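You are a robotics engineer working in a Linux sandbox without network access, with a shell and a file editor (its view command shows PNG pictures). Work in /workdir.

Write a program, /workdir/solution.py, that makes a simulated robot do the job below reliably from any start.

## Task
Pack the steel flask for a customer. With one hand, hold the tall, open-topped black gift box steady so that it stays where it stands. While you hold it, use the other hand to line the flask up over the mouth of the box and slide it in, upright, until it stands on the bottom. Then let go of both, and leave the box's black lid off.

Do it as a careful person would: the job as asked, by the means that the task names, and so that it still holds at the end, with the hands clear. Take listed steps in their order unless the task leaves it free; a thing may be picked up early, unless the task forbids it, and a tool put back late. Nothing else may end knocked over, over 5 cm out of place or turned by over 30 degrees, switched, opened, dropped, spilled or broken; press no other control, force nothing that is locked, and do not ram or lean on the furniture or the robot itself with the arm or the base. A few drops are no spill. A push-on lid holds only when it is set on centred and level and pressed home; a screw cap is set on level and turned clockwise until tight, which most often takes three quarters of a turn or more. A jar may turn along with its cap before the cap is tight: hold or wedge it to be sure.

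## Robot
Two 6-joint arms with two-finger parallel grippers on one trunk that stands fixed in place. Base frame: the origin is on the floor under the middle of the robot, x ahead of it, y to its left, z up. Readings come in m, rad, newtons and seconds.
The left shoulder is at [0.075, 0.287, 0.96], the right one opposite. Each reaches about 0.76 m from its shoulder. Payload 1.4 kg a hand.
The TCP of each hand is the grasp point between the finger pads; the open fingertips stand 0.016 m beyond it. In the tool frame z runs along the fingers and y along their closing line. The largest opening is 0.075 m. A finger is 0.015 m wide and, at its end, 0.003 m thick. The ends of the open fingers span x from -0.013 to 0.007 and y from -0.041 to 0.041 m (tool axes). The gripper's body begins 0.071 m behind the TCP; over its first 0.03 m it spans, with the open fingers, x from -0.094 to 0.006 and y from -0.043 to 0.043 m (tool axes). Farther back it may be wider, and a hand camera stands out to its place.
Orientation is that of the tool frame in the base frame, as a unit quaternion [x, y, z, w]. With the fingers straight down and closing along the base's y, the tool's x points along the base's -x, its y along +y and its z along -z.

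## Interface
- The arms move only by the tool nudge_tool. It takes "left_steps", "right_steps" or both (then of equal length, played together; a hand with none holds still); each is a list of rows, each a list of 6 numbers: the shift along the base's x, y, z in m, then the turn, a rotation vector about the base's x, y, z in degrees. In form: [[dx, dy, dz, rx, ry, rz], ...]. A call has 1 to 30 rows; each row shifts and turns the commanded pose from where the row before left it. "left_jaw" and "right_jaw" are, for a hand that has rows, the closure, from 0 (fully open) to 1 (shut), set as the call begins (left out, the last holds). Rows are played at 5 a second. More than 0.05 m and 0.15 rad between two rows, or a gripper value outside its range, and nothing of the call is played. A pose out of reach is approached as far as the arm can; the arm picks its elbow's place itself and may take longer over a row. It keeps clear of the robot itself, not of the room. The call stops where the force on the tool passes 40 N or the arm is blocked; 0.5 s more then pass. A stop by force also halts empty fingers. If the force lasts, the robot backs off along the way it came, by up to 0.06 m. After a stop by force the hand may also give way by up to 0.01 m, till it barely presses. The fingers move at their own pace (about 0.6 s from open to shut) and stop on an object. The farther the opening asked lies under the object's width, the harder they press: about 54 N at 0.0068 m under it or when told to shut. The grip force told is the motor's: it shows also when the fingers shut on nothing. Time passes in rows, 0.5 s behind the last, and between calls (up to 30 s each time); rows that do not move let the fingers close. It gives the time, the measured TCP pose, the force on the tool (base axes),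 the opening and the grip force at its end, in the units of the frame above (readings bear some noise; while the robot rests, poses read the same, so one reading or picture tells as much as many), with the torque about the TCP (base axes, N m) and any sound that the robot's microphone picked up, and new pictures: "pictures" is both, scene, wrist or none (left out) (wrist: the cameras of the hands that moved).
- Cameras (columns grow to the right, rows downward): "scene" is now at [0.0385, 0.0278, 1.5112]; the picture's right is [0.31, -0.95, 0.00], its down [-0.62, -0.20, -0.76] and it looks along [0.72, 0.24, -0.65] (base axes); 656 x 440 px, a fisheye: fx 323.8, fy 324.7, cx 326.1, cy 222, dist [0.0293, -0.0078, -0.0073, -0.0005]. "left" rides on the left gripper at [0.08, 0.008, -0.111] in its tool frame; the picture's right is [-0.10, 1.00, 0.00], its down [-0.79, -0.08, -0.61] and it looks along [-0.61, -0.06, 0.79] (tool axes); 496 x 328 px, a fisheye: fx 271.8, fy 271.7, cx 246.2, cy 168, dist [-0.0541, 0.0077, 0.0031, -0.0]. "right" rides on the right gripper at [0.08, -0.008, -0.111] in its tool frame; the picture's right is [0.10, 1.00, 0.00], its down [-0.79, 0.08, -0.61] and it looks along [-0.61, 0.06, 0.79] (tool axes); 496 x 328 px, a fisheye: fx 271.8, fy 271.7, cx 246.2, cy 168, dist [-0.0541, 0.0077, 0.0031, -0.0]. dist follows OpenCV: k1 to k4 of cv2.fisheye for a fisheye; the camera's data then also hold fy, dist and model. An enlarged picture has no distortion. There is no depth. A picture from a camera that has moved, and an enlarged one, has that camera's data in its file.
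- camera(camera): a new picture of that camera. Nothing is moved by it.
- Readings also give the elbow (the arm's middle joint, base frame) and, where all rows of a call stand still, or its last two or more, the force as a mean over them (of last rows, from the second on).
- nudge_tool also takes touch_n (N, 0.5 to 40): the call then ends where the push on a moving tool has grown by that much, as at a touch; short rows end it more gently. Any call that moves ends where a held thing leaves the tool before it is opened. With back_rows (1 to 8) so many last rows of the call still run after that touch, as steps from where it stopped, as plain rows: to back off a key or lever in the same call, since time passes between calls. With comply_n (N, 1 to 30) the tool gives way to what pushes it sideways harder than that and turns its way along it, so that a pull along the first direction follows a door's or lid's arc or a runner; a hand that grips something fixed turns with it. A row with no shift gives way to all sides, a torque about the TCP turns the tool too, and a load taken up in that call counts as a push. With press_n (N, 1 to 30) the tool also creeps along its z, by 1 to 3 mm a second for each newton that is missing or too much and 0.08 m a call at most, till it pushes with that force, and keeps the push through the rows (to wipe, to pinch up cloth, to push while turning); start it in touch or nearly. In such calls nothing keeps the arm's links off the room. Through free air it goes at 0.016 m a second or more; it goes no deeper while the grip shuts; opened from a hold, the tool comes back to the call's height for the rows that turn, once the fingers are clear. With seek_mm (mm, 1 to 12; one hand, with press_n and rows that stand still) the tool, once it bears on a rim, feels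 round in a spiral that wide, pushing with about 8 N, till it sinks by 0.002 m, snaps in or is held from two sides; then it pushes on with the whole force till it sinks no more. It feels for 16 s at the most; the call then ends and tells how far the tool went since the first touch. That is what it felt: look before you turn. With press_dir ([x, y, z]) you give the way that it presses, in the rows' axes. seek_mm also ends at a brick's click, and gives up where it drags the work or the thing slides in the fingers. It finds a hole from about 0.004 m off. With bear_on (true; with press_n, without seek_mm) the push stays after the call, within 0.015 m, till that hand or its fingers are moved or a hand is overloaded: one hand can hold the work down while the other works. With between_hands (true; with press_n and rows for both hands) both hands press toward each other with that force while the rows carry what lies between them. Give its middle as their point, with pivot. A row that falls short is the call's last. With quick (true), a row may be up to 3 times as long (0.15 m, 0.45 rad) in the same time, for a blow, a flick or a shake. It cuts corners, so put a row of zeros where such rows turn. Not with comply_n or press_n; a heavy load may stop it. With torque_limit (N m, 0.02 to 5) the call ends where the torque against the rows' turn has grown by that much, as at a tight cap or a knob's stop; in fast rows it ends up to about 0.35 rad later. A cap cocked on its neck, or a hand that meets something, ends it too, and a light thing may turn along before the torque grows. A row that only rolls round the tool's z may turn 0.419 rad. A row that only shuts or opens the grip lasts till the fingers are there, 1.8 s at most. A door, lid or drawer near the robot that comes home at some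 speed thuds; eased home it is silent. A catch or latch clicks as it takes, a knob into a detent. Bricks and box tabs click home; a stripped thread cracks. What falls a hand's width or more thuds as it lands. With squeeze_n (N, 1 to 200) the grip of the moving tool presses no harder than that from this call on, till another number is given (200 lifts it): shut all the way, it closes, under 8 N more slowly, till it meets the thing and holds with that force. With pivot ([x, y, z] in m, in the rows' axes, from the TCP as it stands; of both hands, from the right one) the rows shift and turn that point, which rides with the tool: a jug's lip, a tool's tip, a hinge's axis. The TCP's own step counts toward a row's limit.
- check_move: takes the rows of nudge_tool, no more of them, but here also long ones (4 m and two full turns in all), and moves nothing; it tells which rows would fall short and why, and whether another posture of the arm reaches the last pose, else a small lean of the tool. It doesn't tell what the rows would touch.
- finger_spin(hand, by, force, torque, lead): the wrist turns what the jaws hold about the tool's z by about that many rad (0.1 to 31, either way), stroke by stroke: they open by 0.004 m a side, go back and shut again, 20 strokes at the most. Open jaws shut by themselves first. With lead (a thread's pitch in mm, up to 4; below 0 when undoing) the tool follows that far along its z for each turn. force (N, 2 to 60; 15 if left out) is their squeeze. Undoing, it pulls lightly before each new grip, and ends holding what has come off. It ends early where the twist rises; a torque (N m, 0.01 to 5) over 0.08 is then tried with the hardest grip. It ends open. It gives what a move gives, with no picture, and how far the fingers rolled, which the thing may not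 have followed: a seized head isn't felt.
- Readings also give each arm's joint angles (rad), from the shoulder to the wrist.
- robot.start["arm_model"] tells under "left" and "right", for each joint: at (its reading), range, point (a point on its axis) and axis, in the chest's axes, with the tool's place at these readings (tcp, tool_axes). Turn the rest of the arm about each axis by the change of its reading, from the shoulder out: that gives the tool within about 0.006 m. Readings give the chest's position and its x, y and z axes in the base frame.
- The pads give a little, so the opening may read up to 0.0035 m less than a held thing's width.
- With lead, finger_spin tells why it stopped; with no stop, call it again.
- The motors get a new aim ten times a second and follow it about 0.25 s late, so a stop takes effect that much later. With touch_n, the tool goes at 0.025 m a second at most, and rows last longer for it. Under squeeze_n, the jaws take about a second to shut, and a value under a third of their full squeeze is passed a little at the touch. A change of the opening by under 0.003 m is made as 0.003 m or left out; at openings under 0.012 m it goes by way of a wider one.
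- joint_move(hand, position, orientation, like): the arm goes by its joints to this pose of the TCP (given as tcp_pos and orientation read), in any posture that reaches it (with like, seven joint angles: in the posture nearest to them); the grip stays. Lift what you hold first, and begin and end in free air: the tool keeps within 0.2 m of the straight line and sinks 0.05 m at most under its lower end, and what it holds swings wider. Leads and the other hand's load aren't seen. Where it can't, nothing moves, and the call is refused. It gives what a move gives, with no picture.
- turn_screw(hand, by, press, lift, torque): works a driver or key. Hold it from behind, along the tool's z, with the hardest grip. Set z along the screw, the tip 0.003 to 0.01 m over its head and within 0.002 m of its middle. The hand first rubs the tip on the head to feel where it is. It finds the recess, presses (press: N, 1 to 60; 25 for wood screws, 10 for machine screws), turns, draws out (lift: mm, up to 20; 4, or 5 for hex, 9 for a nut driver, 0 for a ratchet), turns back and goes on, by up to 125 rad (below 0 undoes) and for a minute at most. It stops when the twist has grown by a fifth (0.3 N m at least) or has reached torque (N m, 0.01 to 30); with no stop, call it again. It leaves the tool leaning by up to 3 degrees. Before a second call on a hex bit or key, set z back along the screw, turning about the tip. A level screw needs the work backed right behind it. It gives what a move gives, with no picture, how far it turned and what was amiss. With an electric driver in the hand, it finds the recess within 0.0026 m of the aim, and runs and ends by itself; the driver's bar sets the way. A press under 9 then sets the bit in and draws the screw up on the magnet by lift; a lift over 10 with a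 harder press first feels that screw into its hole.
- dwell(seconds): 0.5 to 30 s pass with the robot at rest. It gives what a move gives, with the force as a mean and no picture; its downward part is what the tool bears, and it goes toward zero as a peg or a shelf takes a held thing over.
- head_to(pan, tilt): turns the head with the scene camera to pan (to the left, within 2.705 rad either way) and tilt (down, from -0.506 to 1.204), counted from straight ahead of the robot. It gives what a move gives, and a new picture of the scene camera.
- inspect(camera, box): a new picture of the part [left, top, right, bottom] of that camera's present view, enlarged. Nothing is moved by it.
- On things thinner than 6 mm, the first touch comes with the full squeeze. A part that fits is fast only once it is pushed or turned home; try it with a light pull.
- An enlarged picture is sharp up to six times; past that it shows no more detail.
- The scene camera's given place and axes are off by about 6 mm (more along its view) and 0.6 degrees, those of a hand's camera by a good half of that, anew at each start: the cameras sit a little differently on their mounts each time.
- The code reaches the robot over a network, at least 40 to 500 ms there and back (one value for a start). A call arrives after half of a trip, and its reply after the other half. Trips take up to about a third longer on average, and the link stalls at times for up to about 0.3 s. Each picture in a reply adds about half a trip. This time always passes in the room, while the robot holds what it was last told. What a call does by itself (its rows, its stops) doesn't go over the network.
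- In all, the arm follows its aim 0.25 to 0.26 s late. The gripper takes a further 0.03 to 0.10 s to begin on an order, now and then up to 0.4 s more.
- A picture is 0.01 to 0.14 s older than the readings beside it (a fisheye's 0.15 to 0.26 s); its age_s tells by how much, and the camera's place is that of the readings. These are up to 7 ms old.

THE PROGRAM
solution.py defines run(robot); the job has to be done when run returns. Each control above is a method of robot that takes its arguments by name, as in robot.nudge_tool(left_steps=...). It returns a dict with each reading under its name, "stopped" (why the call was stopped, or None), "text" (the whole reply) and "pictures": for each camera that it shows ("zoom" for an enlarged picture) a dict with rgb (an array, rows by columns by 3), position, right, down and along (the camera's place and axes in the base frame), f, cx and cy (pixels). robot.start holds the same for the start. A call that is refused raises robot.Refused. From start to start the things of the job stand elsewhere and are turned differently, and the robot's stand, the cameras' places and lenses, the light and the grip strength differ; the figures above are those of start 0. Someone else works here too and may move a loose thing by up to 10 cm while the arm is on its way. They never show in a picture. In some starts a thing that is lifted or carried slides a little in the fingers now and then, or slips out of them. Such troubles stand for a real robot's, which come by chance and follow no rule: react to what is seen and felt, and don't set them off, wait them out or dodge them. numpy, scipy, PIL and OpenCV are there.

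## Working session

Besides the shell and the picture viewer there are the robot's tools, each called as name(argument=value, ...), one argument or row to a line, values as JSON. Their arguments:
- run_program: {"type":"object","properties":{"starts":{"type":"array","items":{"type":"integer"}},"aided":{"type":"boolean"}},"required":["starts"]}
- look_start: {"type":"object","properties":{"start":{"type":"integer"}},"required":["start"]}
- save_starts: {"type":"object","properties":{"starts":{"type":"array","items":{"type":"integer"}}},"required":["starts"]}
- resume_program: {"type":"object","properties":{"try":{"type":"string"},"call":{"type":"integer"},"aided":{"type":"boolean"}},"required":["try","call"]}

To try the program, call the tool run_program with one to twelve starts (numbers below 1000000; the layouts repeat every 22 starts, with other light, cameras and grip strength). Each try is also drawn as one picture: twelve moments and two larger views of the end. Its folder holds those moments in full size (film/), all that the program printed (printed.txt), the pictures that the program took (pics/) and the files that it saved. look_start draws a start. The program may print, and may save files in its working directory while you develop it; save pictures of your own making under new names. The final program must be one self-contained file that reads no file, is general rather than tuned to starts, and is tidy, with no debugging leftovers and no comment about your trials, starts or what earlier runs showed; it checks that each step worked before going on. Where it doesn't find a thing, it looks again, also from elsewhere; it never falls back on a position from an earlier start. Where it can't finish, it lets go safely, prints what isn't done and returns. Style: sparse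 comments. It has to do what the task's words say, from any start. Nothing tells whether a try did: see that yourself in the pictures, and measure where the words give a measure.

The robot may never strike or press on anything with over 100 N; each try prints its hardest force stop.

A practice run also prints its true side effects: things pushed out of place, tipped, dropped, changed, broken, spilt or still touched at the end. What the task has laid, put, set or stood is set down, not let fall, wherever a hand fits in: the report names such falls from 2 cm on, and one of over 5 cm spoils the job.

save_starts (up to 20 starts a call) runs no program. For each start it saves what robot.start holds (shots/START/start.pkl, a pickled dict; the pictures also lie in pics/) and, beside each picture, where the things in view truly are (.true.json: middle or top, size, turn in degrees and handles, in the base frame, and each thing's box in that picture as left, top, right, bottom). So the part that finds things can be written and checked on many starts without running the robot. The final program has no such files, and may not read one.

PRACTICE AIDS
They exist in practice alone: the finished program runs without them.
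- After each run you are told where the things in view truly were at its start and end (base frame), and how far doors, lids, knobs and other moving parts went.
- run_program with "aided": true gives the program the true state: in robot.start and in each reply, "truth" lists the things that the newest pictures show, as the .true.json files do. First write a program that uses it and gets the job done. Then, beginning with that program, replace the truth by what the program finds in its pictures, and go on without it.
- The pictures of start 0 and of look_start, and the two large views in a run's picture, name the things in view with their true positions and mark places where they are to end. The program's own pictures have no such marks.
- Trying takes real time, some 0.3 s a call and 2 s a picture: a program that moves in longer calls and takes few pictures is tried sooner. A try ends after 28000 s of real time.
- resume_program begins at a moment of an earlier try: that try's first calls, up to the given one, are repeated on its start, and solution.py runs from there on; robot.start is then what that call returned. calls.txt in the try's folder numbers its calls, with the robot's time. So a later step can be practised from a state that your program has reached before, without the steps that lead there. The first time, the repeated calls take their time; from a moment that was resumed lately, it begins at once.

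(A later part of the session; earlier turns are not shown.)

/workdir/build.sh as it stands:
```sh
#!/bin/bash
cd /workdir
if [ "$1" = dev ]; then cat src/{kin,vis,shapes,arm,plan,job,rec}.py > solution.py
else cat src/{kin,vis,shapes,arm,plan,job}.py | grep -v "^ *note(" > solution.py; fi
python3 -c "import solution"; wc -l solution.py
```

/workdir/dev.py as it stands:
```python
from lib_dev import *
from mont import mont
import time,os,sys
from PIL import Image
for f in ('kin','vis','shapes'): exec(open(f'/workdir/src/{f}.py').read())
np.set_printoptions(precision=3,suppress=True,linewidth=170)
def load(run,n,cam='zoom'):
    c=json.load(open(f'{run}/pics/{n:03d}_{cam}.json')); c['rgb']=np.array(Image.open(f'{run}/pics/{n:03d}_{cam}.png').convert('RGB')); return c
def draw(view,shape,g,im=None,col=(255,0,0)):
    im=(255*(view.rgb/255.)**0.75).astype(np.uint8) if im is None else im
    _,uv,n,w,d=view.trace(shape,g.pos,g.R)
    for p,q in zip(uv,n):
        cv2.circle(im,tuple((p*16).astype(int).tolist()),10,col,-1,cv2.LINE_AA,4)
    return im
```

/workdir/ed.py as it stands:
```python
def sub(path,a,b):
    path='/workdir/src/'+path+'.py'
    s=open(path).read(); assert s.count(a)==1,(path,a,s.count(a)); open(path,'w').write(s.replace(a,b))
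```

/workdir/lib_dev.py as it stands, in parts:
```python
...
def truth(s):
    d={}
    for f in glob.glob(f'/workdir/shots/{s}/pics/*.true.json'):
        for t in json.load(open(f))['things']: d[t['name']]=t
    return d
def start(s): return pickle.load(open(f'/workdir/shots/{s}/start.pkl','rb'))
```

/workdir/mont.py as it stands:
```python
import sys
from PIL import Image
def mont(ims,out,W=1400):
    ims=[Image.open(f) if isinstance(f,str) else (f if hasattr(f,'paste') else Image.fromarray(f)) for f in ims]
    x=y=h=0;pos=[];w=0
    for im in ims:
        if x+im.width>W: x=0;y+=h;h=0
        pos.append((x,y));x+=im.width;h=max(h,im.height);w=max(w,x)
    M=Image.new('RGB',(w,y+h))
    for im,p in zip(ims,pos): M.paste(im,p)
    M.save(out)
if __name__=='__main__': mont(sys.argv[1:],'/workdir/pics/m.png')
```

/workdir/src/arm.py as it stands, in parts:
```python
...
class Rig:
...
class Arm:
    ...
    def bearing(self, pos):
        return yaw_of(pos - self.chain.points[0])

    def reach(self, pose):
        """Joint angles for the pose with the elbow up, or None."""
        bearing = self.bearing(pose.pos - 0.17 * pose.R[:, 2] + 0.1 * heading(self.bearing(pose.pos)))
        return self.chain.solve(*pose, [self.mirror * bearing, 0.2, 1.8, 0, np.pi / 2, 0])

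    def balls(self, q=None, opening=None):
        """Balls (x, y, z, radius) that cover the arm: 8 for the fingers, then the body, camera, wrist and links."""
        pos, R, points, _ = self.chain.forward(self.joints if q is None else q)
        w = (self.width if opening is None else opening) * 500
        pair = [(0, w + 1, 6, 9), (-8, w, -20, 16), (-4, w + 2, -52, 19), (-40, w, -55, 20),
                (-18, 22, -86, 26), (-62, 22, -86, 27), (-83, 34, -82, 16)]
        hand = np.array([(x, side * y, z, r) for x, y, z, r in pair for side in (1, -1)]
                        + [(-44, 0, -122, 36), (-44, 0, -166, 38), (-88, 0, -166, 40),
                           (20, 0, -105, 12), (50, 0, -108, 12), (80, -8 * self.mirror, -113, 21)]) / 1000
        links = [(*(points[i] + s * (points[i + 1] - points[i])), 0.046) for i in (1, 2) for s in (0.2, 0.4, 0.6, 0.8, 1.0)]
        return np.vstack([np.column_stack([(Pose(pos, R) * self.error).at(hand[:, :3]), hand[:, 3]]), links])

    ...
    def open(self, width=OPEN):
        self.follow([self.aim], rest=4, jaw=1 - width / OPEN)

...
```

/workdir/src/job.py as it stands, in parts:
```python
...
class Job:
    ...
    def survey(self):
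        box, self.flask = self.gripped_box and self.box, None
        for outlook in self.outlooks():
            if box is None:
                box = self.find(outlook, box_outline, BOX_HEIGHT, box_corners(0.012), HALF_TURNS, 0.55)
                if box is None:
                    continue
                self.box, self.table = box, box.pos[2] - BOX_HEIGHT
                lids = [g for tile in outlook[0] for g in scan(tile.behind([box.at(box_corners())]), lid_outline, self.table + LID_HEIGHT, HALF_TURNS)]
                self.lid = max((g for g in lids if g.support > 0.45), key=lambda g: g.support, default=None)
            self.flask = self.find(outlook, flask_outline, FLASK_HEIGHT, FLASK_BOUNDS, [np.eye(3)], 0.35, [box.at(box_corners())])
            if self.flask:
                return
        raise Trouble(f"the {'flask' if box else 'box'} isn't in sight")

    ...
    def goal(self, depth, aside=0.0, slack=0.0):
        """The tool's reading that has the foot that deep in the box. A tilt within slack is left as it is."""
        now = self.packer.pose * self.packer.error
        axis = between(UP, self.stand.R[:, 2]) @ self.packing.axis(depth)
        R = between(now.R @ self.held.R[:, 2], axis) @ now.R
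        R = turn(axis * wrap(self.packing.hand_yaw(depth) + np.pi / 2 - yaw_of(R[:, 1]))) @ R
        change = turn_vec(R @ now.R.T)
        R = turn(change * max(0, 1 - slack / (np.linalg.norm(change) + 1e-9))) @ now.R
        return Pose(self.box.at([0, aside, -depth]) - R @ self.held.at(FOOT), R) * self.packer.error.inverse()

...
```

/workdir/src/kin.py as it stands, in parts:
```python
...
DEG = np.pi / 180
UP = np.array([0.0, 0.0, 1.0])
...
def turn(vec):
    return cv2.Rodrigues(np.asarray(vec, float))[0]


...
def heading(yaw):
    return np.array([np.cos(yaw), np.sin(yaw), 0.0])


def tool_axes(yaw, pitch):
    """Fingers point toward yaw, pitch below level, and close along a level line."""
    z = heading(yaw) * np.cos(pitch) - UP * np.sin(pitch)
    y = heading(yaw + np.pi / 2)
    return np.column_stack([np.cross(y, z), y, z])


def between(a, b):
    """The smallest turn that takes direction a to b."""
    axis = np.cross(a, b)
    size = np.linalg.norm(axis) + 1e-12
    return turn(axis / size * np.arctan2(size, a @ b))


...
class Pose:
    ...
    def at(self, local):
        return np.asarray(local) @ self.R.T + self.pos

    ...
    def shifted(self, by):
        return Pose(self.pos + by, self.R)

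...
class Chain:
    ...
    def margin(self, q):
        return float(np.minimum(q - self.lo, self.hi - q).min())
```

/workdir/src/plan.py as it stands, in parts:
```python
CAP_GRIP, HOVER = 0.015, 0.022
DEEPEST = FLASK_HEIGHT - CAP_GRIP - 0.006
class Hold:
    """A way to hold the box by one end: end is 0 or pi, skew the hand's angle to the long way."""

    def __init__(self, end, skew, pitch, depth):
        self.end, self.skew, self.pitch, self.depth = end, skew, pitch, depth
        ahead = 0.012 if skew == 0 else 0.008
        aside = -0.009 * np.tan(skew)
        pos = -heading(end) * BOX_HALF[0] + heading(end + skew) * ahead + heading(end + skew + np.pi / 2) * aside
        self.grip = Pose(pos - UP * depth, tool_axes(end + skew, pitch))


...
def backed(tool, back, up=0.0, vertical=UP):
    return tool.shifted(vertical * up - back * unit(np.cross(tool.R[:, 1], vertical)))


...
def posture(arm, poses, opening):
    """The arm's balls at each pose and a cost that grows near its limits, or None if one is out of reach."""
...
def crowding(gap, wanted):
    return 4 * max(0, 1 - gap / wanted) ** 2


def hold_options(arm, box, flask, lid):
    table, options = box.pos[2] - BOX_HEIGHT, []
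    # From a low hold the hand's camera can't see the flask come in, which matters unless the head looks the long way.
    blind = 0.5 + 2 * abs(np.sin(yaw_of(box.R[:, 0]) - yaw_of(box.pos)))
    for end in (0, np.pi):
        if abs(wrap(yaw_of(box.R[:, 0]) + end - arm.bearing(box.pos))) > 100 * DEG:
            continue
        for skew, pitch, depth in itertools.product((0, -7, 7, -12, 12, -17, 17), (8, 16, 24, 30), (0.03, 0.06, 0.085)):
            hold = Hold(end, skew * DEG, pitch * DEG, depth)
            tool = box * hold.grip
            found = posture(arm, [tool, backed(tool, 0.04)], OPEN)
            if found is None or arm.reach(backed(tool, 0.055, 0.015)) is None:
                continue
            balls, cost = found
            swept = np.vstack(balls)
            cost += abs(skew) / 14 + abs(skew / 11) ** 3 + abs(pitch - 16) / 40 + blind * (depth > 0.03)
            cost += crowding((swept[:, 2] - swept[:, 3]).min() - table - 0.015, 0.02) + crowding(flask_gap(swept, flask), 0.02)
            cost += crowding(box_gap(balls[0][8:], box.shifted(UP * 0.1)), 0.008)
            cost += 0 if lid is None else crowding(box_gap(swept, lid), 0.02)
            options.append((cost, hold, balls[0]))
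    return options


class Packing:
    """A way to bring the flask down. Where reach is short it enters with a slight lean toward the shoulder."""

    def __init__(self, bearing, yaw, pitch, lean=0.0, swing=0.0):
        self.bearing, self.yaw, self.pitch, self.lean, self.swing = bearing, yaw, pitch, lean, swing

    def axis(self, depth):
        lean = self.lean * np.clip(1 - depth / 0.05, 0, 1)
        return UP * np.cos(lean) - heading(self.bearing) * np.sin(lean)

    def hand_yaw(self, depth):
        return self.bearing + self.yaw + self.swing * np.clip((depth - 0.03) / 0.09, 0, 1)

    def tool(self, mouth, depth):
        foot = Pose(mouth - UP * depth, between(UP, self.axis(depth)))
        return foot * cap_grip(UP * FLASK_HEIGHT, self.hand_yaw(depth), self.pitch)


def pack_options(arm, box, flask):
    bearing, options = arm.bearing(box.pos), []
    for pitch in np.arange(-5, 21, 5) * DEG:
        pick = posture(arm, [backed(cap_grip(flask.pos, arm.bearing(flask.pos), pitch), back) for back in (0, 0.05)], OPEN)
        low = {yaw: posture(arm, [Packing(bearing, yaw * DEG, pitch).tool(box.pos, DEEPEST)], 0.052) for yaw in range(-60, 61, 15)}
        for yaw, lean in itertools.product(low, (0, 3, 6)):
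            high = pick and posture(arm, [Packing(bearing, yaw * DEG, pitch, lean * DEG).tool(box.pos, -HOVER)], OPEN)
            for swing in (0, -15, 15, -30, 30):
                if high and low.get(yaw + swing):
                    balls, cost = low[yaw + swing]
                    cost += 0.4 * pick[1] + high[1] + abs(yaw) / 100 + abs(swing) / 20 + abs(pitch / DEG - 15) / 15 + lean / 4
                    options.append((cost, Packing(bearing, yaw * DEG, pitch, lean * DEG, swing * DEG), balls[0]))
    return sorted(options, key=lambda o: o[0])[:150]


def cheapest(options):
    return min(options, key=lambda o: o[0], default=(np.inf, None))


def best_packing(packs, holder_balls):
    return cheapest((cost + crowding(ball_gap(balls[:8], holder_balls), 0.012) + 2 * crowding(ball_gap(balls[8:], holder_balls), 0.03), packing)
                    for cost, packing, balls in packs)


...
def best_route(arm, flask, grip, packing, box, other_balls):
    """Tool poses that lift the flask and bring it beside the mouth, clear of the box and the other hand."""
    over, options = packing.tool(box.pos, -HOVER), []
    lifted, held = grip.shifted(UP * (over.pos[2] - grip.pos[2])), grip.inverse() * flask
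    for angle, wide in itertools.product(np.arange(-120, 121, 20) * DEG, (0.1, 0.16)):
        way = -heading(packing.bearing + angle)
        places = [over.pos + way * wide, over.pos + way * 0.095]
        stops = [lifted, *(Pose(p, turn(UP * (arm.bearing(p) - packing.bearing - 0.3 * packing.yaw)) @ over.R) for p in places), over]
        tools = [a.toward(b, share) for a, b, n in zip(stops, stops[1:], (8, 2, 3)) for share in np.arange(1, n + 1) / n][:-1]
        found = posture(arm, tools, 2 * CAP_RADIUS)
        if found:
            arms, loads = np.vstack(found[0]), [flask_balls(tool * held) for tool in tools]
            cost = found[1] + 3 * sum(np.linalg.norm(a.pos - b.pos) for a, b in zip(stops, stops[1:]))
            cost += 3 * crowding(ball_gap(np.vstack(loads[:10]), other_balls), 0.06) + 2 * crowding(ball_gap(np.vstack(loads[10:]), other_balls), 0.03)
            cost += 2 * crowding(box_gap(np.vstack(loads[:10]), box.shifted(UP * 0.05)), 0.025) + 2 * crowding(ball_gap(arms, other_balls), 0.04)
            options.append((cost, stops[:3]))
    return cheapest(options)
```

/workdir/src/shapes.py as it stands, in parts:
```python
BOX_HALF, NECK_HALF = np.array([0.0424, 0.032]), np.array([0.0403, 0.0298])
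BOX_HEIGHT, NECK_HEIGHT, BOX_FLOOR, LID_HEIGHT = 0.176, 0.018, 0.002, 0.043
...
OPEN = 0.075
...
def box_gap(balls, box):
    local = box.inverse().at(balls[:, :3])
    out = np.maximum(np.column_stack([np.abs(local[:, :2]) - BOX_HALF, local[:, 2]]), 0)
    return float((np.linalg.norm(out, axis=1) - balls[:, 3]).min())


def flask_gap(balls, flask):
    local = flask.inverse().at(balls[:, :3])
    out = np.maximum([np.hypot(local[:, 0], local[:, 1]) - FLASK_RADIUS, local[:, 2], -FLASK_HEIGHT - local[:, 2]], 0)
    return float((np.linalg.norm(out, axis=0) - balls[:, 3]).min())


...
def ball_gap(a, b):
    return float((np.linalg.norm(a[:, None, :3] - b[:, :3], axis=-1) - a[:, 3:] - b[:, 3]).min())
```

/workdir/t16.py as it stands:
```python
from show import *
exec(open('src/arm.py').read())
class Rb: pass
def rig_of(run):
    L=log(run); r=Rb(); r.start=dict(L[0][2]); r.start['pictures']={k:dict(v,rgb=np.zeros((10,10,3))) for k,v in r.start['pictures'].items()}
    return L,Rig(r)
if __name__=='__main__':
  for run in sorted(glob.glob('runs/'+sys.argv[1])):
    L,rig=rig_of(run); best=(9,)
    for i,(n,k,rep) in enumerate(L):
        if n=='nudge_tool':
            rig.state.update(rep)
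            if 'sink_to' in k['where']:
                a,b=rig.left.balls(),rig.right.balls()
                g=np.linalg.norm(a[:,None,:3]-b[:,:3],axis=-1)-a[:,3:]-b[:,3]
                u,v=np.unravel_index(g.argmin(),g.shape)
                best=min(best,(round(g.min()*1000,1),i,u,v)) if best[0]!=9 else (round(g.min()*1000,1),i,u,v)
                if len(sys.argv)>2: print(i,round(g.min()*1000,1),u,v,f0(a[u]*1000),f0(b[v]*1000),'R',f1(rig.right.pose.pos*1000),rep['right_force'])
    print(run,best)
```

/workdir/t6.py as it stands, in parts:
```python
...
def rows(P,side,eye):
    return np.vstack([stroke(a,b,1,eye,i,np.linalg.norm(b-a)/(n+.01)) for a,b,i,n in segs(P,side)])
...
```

View /workdir/pics/m.png

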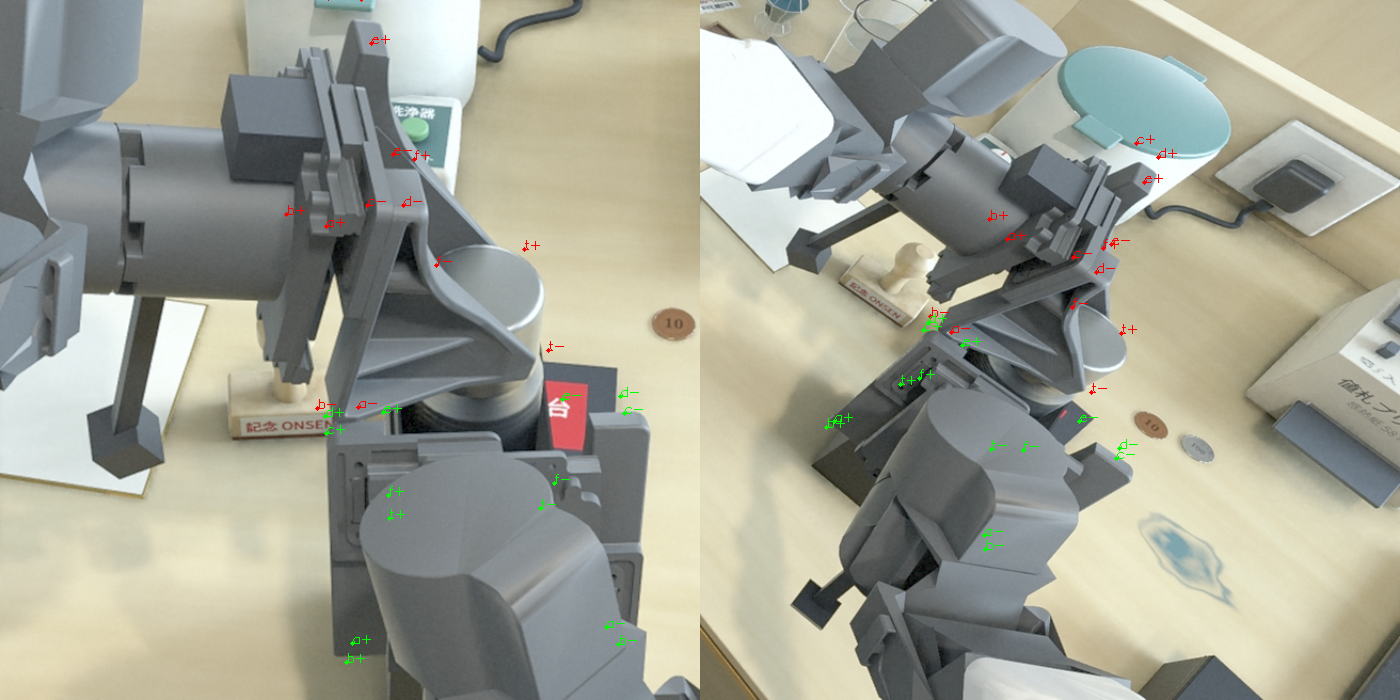

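```bash
cd /workdir && cat t9.py; python3 - <<'EOF'
from ed import *
sub('arm','''"""Balls (x, y, z, radius) that cover the arm: 8 for the fingers, then the body, camera, wrist and links."""''','''"""Balls (x, y, z, radius) that cover the arm: 4 for the fingertips, then the hand, and 10 for the links."""''')
sub('arm','''        pair = [(0, w + 1, 6, 9), (-8, w, -20, 16), (-4, w + 2, -52, 19), (-40, w, -55, 20),
                (-18, 22, -86, 26), (-62, 22, -86, 27), (-83, 34, -82, 16)]
''','''        pair = [(0, w - 2, 7, 8), (-6, w - 5, -14, 14), (1, w + 4, -38, 12), (-26, w, -42, 17),
                (-18, 22, -86, 26), (-62, 22, -86, 27), (-83, 34, -82, 16)] + [(x, w + 13, -63, 11) for x in range(6, -85, -18)]
''')
sub('plan','''box_gap(balls[0][8:], box.shifted(UP * 0.1))''','''box_gap(balls[0][8:], box.shifted(UP * 0.1))''')
sub('plan','''lean * DEG, swing * DEG), balls[0]))''','''lean * DEG, swing * DEG), sinking(balls[0])))''')
sub('plan','''def pack_options(arm, box, flask):''','''def sinking(balls):
    """The room that an arm needs on the last of its way down, with more doubt farther from the fingertips."""
    grown = balls + np.outer(np.minimum(0.06 * np.linalg.norm(balls[:, :3] - balls[:2, :3].mean(0), axis=1), 0.018), [0, 0, 0, 1])
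    return np.vstack([grown, grown + [0, 0, 0.025, 0]])


def pack_options(arm, box, flask):''')
sub('plan','''    return cheapest((cost + crowding(ball_gap(balls[:8], holder_balls), 0.012) + 2 * crowding(ball_gap(balls[8:], holder_balls), 0.03), packing)
                    for cost, packing, balls in packs)''','''    return cheapest((cost + crowding(ball_gap(balls, holder_balls), 0.012), packing) for cost, packing, balls in packs)''')
sub('arm','4 for the fingertips, then the hand,','8 for the fingers, then the rest of the hand,')
EOF
./build.sh dev; time python3 t9.py
```

```text
from dev import *
exec(open('src/arm.py').read()); exec(open('src/plan.py').read())
class R: start=start(0)
rig=Rig(R); K,H=rig.left,rig.right
for s in range(22):
    t0=time.time()
    T=truth(s); P=lambda n,h:Pose(np.array(T[n]['centre'])+UP*h/2,turn(UP*T[n]['yaw']*DEG)) if n in T else None
    box,flask,lid=P('tall gift box',.176),P('steel flask',.186),P('black box lid',.043)
    out=f'{s} by {(T["tall gift box"]["yaw"]+60)%180-60:.0f}'
    packs=pack_options(K,box,flask); c,h=best_hold(H,packs,box,flask,lid); balls=H.balls(H.reach(box*h.grip),0.066)
    c2,p=best_packing(packs,balls); c3,y=best_pick(K,flask,box,p,balls)
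    gap=ball_gap(K.balls(K.reach(p.tool(box.pos,.174)),0.058)[8:],balls)
    out+=f' | c {c:.1f} skew {h.skew/DEG:.0f} p {h.pitch/DEG:.0f} d {h.depth} pack {c2:.1f} y{p.yaw/DEG:.0f} p{p.pitch/DEG:.0f} l{p.lean/DEG:.0f} s{p.swing/DEG:.0f} gap {gap*1000:.0f} pick {c3:.1f}'
    print(out,f'{time.time()-t0:.0f}s')
    t0=time.time(); c4,r=best_route(K,flask,cap_grip(flask.pos,y,p.pitch),p,box,balls); print('    route',round(c4,1),[((q.pos-box.pos)[:2]*1000).round() for q in r],f'{time.time()-t0:.1f}s')
1275 solution.py
0 by 81 | c 4.8 skew -7 p 16 d 0.03 pack 4.0 y0 p0 l6 s0 gap 36 pick 0.3 1s
    route 1.2 [array([-190.,  354.]), array([  4., 110.]), array([  3., 105.])] 0.3s
1 by 52 | c 0.3 skew 0 p 16 d 0.03 pack 0.3 y-30 p15 l0 s0 gap 23 pick 0.0 1s
    route 0.7 [array([-43., 191.]), array([-38.,  92.]), array([-36.,  88.])] 0.3s
2 by 70 | c 0.0 skew 0 p 16 d 0.03 pack 0.0 y0 p15 l0 s0 gap 37 pick 0.0 1s
    route 0.6 [array([-26., 162.]), array([39., 92.]), array([37., 88.])] 0.3s
3 by -18 | c 3.2 skew 7 p 8 d 0.03 pack 1.6 y-45 p15 l0 s-15 gap 9 pick 0.0 1s
    route 0.9 [array([-48., 249.]), array([48., 88.]), array([46., 83.])] 0.3s
4 by 41 | c 0.5 skew 0 p 16 d 0.03 pack 0.4 y-30 p15 l0 s0 gap 14 pick 0.0 1s
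    route 0.8 [array([-198.,   99.]), array([-36.,  93.]), array([-34.,  89.])] 0.3s
5 by 70 | c 0.0 skew 0 p 16 d 0.03 pack 0.0 y0 p15 l0 s0 gap 20 pick 0.0 1s
    route 0.7 [array([  8., 196.]), array([45., 89.]), array([43., 85.])] 0.3s
6 by 80 | c 0.0 skew 0 p 16 d 0.03 pack 0.0 y0 p15 l0 s0 gap 32 pick 0.2 1s
    route 0.4 [array([-28., 101.]), array([14., 99.]), array([14., 94.])] 0.3s
7 by 2 | c 1.4 skew 0 p 8 d 0.03 pack 1.2 y-45 p15 l0 s-15 gap 24 pick 0.0 1s
    route 0.5 [array([ 73., 104.]), array([47., 88.]), array([45., 84.])] 0.3s
8 by -15 | c 2.3 skew 7 p 8 d 0.03 pack 1.0 y-60 p15 l0 s0 gap 11 pick 0.0 1s
    route 0.6 [array([  8., 188.]), array([46., 89.]), array([43., 85.])] 0.3s
9 by 60 | c 0.0 skew 0 p 16 d 0.03 pack 0.0 y0 p15 l0 s0 gap 24 pick 0.0 1s
    route 1.1 [array([ 30., 334.]), array([35., 94.]), array([34., 89.])] 0.3s
10 by -40 | c 9.3 skew 17 p 8 d 0.06 pack 1.2 y-60 p10 l0 s0 gap 12 pick 0.0 1s
    route 0.9 [array([ 16., 269.]), array([59., 81.]), array([56., 77.])] 0.3s
11 by 0 | c 1.1 skew 0 p 16 d 0.03 pack 1.1 y-60 p10 l0 s0 gap 17 pick 0.0 1s
    route 0.6 [array([117., 109.]), array([20., 98.]), array([19., 93.])] 0.3s
12 by -3 | c 4.2 skew 7 p 24 d 0.03 pack 2.9 y-15 p0 l0 s-30 gap 23 pick 0.0 2s
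    route 1.4 [array([117., 432.]), array([49., 87.]), array([47., 83.])] 0.3s
13 by 64 | c 0.3 skew 0 p 16 d 0.03 pack 0.3 y0 p20 l0 s0 gap 16 pick 0.0 1s
    route 0.8 [array([-159.,  186.]), array([-76.,  64.]), array([-73.,  61.])] 0.3s
14 by 56 | c 0.1 skew 0 p 16 d 0.03 pack 0.0 y0 p15 l0 s0 gap 15 pick 0.0 1s
    route 0.8 [array([-35., 226.]), array([-70.,  72.]), array([-66.,  68.])] 0.3s
15 by -7 | c 0.9 skew 0 p 8 d 0.03 pack 0.5 y-45 p15 l0 s0 gap 20 pick 0.0 1s
    route 0.9 [array([ 94., 278.]), array([48., 88.]), array([45., 83.])] 0.3s
16 by 51 | c 0.3 skew 0 p 16 d 0.03 pack 0.2 y0 p15 l0 s0 gap 15 pick 0.0 1s
    route 1.1 [array([-89., 319.]), array([-64.,  77.]), array([-61.,  73.])] 0.3s
17 by 45 | c 0.3 skew 0 p 16 d 0.03 pack 0.3 y-30 p15 l0 s0 gap 27 pick 0.0 1s
    route 0.7 [array([ 62., 208.]), array([75., 66.]), array([71., 63.])] 0.3s
18 by 12 | c 0.8 skew 0 p 24 d 0.03 pack 0.5 y-45 p15 l0 s0 gap 12 pick 0.0 1s
    route 1.1 [array([144., 262.]), array([91., 41.]), array([87., 39.])] 0.3s
19 by -11 | c 1.1 skew 0 p 16 d 0.03 pack 1.0 y-60 p10 l0 s0 gap 16 pick 0.0 1s
    route 0.9 [array([166., 207.]), array([37., 93.]), array([35., 88.])] 0.3s
20 by 56 | c 0.0 skew 0 p 16 d 0.03 pack 0.0 y0 p15 l0 s0 gap 22 pick 0.0 1s
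    route 1.1 [array([ 29., 352.]), array([38., 92.]), array([36., 88.])] 0.3s
21 by 43 | c 0.5 skew 0 p 16 d 0.03 pack 0.5 y-45 p15 l0 s0 gap 26 pick 0.0 1s
    route 0.8 [array([-97., 233.]), array([-42.,  91.]), array([-40.,  86.])] 0.3s
real	0m33.945s
user	0m33.945s
sys	0m0.192s
```

```bash
cd /workdir && cat > t18.py <<'EOF'
from dev import *
exec(open('src/arm.py').read()); exec(open('src/plan.py').read())
class R: start=start(0)
rig=Rig(R); K,H=rig.left,rig.right
s=int(sys.argv[1])
T=truth(s); P=lambda n,h:Pose(np.array(T[n]['centre'])+UP*h/2,turn(UP*T[n]['yaw']*DEG)) if n in T else None
box,flask,lid=P('tall gift box',.176),P('steel flask',.186),P('black box lid',.043)
print(box.pos,flask.pos,lid and lid.pos)
packs=pack_options(K,box,flask); rows=[]
for c,h,balls in hold_options(H,box,flask,lid):
    c2,p=best_packing(packs,balls); q=H.reach(box*h.grip)
    gap=ball_gap(K.balls(K.reach(p.tool(box.pos,DEEPEST)),0.052),balls)
    rows.append((c+c2,f'{c:.1f} skew {h.skew/DEG:.0f} p {h.pitch/DEG:.0f} d {h.depth} m {H.chain.margin(q):.2f} pack {c2:.1f} y{p.yaw/DEG:.0f} p{p.pitch/DEG:.0f} l{p.lean/DEG:.0f} s{p.swing/DEG:.0f} gap {gap*1000:.0f} {q.round(2)}'))
for r in sorted(rows)[:10]: print(f'{r[0]:.1f}',r[1])
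print(H.chain.lo,H.chain.hi)
EOF
python3 t18.py 10; python3 t16.py '009*'
```

```text
[ 0.405 -0.056  0.981] [0.421 0.213 0.991] [ 0.555 -0.271  0.848]
9.3 8.1 skew 17 p 8 d 0.06 m 0.13 pack 1.2 y-60 p10 l0 s0 gap 16 [1.08 0.43 2.02 0.16 2.98 1.03]
12.0 6.4 skew 17 p 8 d 0.03 m 0.13 pack 5.6 y-45 p20 l0 s-15 gap 5 [1.08 0.36 1.97 0.27 2.98 1.03]
12.9 6.5 skew 17 p 16 d 0.06 m 0.27 pack 6.4 y-45 p20 l0 s-15 gap 5 [1.06 0.41 1.92 0.44 2.84 1.18]
13.0 3.7 skew 12 p 16 d 0.06 m 0.25 pack 9.3 y-45 p20 l0 s-15 gap 1 [1.06 0.52 1.73 0.81 2.86 1.49]
13.2 4.9 skew 12 p 16 d 0.085 m 0.25 pack 8.3 y-45 p20 l0 s0 gap 0 [1.06 0.56 1.77 0.73 2.86 1.49]
14.0 7.6 skew 17 p 16 d 0.085 m 0.27 pack 6.4 y-45 p20 l0 s-15 gap 4 [1.06 0.46 1.96 0.35 2.84 1.18]
16.0 4.9 skew 17 p 16 d 0.03 m 0.27 pack 11.1 y-45 p20 l0 s-15 gap -2 [1.06 0.36 1.86 0.55 2.84 1.18]
16.9 2.2 skew 12 p 16 d 0.03 m 0.25 pack 14.7 y-45 p20 l0 s-15 gap -5 [1.06 0.47 1.67 0.92 2.86 1.49]
17.3 16.1 skew 17 p 8 d 0.085 m 0.13 pack 1.2 y-60 p10 l0 s0 gap 15 [1.08 0.49 2.05 0.07 2.98 1.03]
26.4 5.1 skew 17 p 24 d 0.03 m 0.41 pack 21.3 y-45 p15 l0 s-15 gap -10 [1.02 0.35 1.78 0.69 2.7  1.22]
[-2.583 -1.536  0.035 -1.536  0.035 -2.059] [3.019 2.059 3.054 1.536 3.107 2.059]
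runs/009_start10 (np.float64(5.7), 164, np.int64(15), np.int64(24))
runs/009_start11 (np.float64(3.5), 158, np.int64(21), np.int64(24))
runs/009_start14 (np.float64(12.0), 156, np.int64(5), np.int64(6))
runs/009_start15 (np.float64(13.9), 176, np.int64(1), np.int64(3))
runs/009_start2 (np.float64(16.9), 161, np.int64(1), np.int64(7))
runs/009_start7 (np.float64(-10.9), 371, np.int64(15), np.int64(24))
runs/009_start8 (np.float64(8.6), 160, np.int64(15), np.int64(24))
runs/009_start9 (np.float64(9.6), 175, np.int64(1), np.int64(3))
```

```bash
cd /workdir && python3 t16.py 009_start7 v | sed -n 3,6p | cut -c1-30; for s in 10 2 8 9 11 14 15; do echo "== $s"; python3 show.py 009_start$s n | grep -E "held " | cut -d= -f2,3 | uniq -c; done; python3 show.py 009_start10 mT 66 95 | cut -c1-120;  python3 show.py 007_start10 mT 60 95 | cut -c1-120
```

```text
160 25.4 15 12 [443 8 1060 11]
165 4.1 15 24 [443 7 1036 11] 
170 1.8 15 24 [444 5 1033 11] 
176 2.1 15 24 [445 4 1033 11] 
== 10
      1 [-14.4 0.6 -5.9] axis=[0.8 -11.7] same
      1 [-15.1 -0.3 -5.7] axis=[0.7 -12.3] same
      6 [-13.7 0.4 -5.9] axis=[0.6 -10.3] same
== 2
      7 [-14.1 0.1 -5.7] axis=[-0.3 -13.3] same
== 8
      1 [-13.4 0.7 -6.1] axis=[0.2 -14.8] same
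      6 [-12.6 -0.1 -7.3] axis=[-0.4 -14.7] same
== 9
      1 [-13.2 0.3 -5.7] axis=[0.2 -16.6] same
      7 [-9.7 0.3 -1.5] axis=[-0.2 -16.0] same
== 11
      7 [-12.7 -1.0 -5.5] axis=[-0.6 -11.1] same
== 14
      7 [-13.4 0.0 -3.2] axis=[0.3 -14.6] same
== 15
      1 [-14.6 -0.2 -7.7] axis=[0.1 -15.4] same
      1 [-16.8 -0.7 -6.7] axis=[0.6 -17.8] same
      5 [-15.1 0.1 -7.2] axis=[0.1 -15.7] same
      1 [-13.7 -0.6 -8.6] axis=[-0.1 -15.0] same
68 76s L carry [418 209 1014] lag [-5 2 -17] F [2 -1 -4] w45.5  
69    T left t box [406 -57 893] y-40 t0 flask [415 214 920] y69 t3
73 82s L carry [477 16 1198] lag [1 2 -9] F [-5 2 -5] w45.5  
74    T left t box [406 -57 893] y-40 t0 flask [482 24 1106] y27 t2
77    T scene t box [406 -57 893] y-40 t0 flask [482 24 1106] y27 t2
83 87s L carry [405 -64 1188] lag [3 2 -5] F [-11 3 -9] w45.5  
84    T left t box [406 -57 893] y-39 t0 flask [412 -51 1100] y-2 t1
87    T scene t box [406 -57 893] y-39 t0 flask [412 -51 1100] y-2 t1
91    T right t box [406 -57 893] y-39 t0 flask [412 -51 1100] y-2 t1
61 58s L settle [420 210 1002] lag [-1 1 -3] F [0 1 -1] w75.0  
63 59s L settle [420 210 1002] lag [-0 1 -2] F [2 0 -0] w75.0  
65 60s L settle [419 210 1002] lag [0 1 -1] F [1 -1 -1] w75.0  
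66    T left t box [404 -56 893] y-40 t0 flask [421 213 898] y69 t0
69 65s L grip [419 210 1002] lag [-0 1 -1] F [-0 1 0] w45.6  
70    T left t box [405 -56 893] y-40 t0 flask [422 213 898] y69 t0
73 68s L pack [416 209 1027] lag [-2 -0 -6] F [1 -1 0] w11.4 stopped in row 4 (left hand): the held thing left the tool;
```

```bash
cd /workdir && python3 - <<'EOF'
from ed import *
sub('plan','''    """A way to hold the box by one end: end is 0 or pi, skew the hand's angle to the long way."""

    def __init__(self, end, skew, pitch, depth):
        self.end, self.skew, self.pitch, self.depth = end, skew, pitch, depth
''','''    """A way to hold the box by its near end. skew is the hand's angle to the long way."""

    def __init__(self, skew, pitch, depth):
        self.skew, self.pitch, self.depth = skew, pitch, depth
''')
sub('plan','''        pos = -heading(end) * BOX_HALF[0] + heading(end + skew) * ahead + heading(end + skew + np.pi / 2) * aside
        self.grip = Pose(pos - UP * depth, tool_axes(end + skew, pitch))
''','''        self.grip = Pose(turn(UP * skew) @ [ahead, aside, -depth] - [BOX_HALF[0], 0, 0], tool_axes(skew, pitch))
''')
s=open('src/plan.py').read()
a=s.index('    for end in (0, np.pi):'); b=s.index('    return options\n\n\nclass Packing')
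s=s[:a]+'''    for skew, pitch, depth in itertools.product((0, -7, 7, -11, 11, -14, 14, -17, 17), (8, 12, 16, 24, 30), (0.03, 0.05, 0.07, 0.085)):
        hold = Hold(skew * DEG, pitch * DEG, depth)
        tool = box * hold.grip
        found = posture(arm, [tool, backed(tool, 0.04)], OPEN)
        if found is None or arm.reach(backed(tool, 0.055, 0.015)) is None:
            continue
        balls, cost = found
        swept = np.vstack(balls)
        cost += abs(skew) / 14 + abs(skew / 11) ** 3 + abs(pitch - 16) / 40 + blind * (depth > 0.03)
        cost += crowding((swept[:, 2] - swept[:, 3]).min() - table - 0.015, 0.02) + crowding(flask_gap(swept, flask), 0.02)
        cost += crowding(box_gap(balls[0][8:], box.shifted(UP * 0.1)), 0.008)
        cost += 0 if lid is None else crowding(box_gap(swept, lid), 0.02)
        options.append((cost, hold, arm.balls(arm.reach(tool), 2 * BOX_HALF[1])))
'''+s[b:]
open('src/plan.py','w').write(s)
sub('plan','''    def tool(self, mouth, depth):
        foot = Pose(mouth - UP * depth, between(UP, self.axis(depth)))
''','''    def tool(self, box, depth):
        foot = Pose(box.at(foot_place(depth)), between(UP, self.axis(depth)))
''')
sub('plan','''class Packing:''','''def foot_place(depth, aside=0.0):
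    """Where the foot belongs at a depth. It drifts away from the holding hand, which leaves the hands more room."""
    return np.array([0.004 * np.clip(depth / 0.1, 0, 1), aside, -depth])


class Packing:''')
sub('plan','.tool(box.pos, DEEPEST)','.tool(box, DEEPEST)')
sub('plan','lean * DEG).tool(box.pos, -HOVER)','lean * DEG).tool(box, -HOVER)')
sub('plan','packing.tool(box.pos, -HOVER)','packing.tool(box, -HOVER)')
sub('plan','holder_balls), 0.012)','holder_balls), 0.011)')
sub('job','self.box.at([0, aside, -depth])','self.box.at(foot_place(depth, aside))')
sub('job','''                self.box, self.table = box, box.pos[2] - BOX_HEIGHT
''','''                if box.R[:, 0] @ heading(self.holder.bearing(box.pos)) < 0:
                    box.R = box.R * [-1, -1, 1]
                self.box, self.table = box, box.pos[2] - BOX_HEIGHT
''')
for f in ('t9.py','t18.py'):
    s=open(f).read().replace('p.tool(box.pos','p.tool(box').replace("0.058)[8:]","0.052)")
    ind='    ' if f=='t9.py' else ''
    s=s.replace("P('black box lid',.043)\n","P('black box lid',.043)\n"+ind+"if box.R[:,0]@heading(H.bearing(box.pos))<0: box.R=box.R*[-1,-1,1]\n")
    open(f,'w').write(s)
EOF
./build.sh dev; python3 t9.py | grep -v route; python3 t18.py 10 | head -6
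```

```text
1278 solution.py
0 by 81 | c 4.8 skew -7 p 16 d 0.03 pack 4.0 y0 p0 l6 s0 gap 15 pick 0.3 2s
1 by 52 | c 0.2 skew 0 p 16 d 0.03 pack 0.2 y-15 p15 l0 s0 gap 8 pick 0.0 2s
2 by 70 | c 0.0 skew 0 p 16 d 0.03 pack 0.0 y0 p15 l0 s0 gap 12 pick 0.0 2s
3 by -18 | c 2.3 skew 7 p 12 d 0.03 pack 1.5 y-45 p15 l0 s-15 gap 7 pick 0.0 2s
4 by 41 | c 0.3 skew 0 p 16 d 0.03 pack 0.3 y-30 p15 l0 s0 gap 12 pick 0.0 2s
5 by 70 | c 0.0 skew 0 p 16 d 0.03 pack 0.0 y0 p15 l0 s0 gap 13 pick 0.0 1s
6 by 80 | c 0.0 skew 0 p 16 d 0.03 pack 0.0 y0 p15 l0 s0 gap 13 pick 0.2 2s
7 by 2 | c 0.9 skew 0 p 8 d 0.03 pack 0.8 y-45 p15 l0 s0 gap 6 pick 0.0 2s
8 by -15 | c 1.7 skew 7 p 12 d 0.03 pack 0.9 y-60 p15 l0 s0 gap 8 pick 0.0 2s
9 by 60 | c 0.0 skew 0 p 16 d 0.03 pack 0.0 y0 p15 l0 s0 gap 14 pick 0.0 2s
10 by -40 | c 7.0 skew 14 p 12 d 0.05 pack 2.3 y-60 p10 l0 s0 gap 4 pick 0.0 2s
11 by 0 | c 0.7 skew 0 p 8 d 0.03 pack 0.5 y-45 p15 l0 s0 gap 7 pick 0.0 1s
12 by -3 | c 3.5 skew 0 p 24 d 0.03 pack 3.3 y-15 p0 l0 s-30 gap 5 pick 0.0 2s
13 by 64 | c 0.3 skew 0 p 16 d 0.03 pack 0.3 y0 p20 l0 s0 gap 14 pick 0.0 1s
14 by 56 | c 0.0 skew 0 p 16 d 0.03 pack 0.0 y0 p15 l0 s0 gap 13 pick 0.0 1s
15 by -7 | c 0.5 skew 0 p 16 d 0.03 pack 0.5 y-45 p15 l0 s0 gap 10 pick 0.0 2s
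16 by 51 | c 0.2 skew 0 p 16 d 0.03 pack 0.2 y0 p15 l0 s0 gap 12 pick 0.0 2s
17 by 45 | c 0.2 skew 0 p 16 d 0.03 pack 0.2 y-15 p15 l0 s0 gap 11 pick 0.0 1s
18 by 12 | c 0.7 skew 0 p 24 d 0.03 pack 0.5 y-45 p15 l0 s0 gap 12 pick 0.0 2s
19 by -11 | c 0.9 skew 0 p 16 d 0.03 pack 0.9 y-60 p10 l0 s0 gap 10 pick 0.0 2s
20 by 56 | c 0.0 skew 0 p 16 d 0.03 pack 0.0 y0 p15 l0 s0 gap 14 pick 0.0 2s
21 by 43 | c 0.3 skew 0 p 16 d 0.03 pack 0.3 y-30 p15 l0 s0 gap 10 pick 0.0 1s
[ 0.405 -0.056  0.981] [0.421 0.213 0.991] [ 0.555 -0.271  0.848]
7.0 4.9 skew 14 p 12 d 0.05 m 0.18 pack 2.1 y-60 p10 l0 s0 gap 10 [1.07 0.47 1.81 0.66 2.93 1.36]
7.1 5.1 skew 14 p 12 d 0.07 m 0.18 pack 2.0 y-45 p15 l0 s-15 gap 11 [1.07 0.51 1.84 0.59 2.93 1.36]
8.4 6.8 skew 17 p 12 d 0.05 m 0.20 pack 1.6 y-60 p10 l0 s0 gap 12 [1.07 0.4  1.94 0.37 2.91 1.13]
8.4 7.0 skew 17 p 12 d 0.07 m 0.20 pack 1.4 y-45 p15 l0 s-15 gap 13 [1.07 0.44 1.97 0.3  2.91 1.13]
9.1 8.0 skew 17 p 8 d 0.05 m 0.13 pack 1.1 y-60 p10 l0 s0 gap 15 [1.08 0.4  2.   0.2  2.98 1.03]
```

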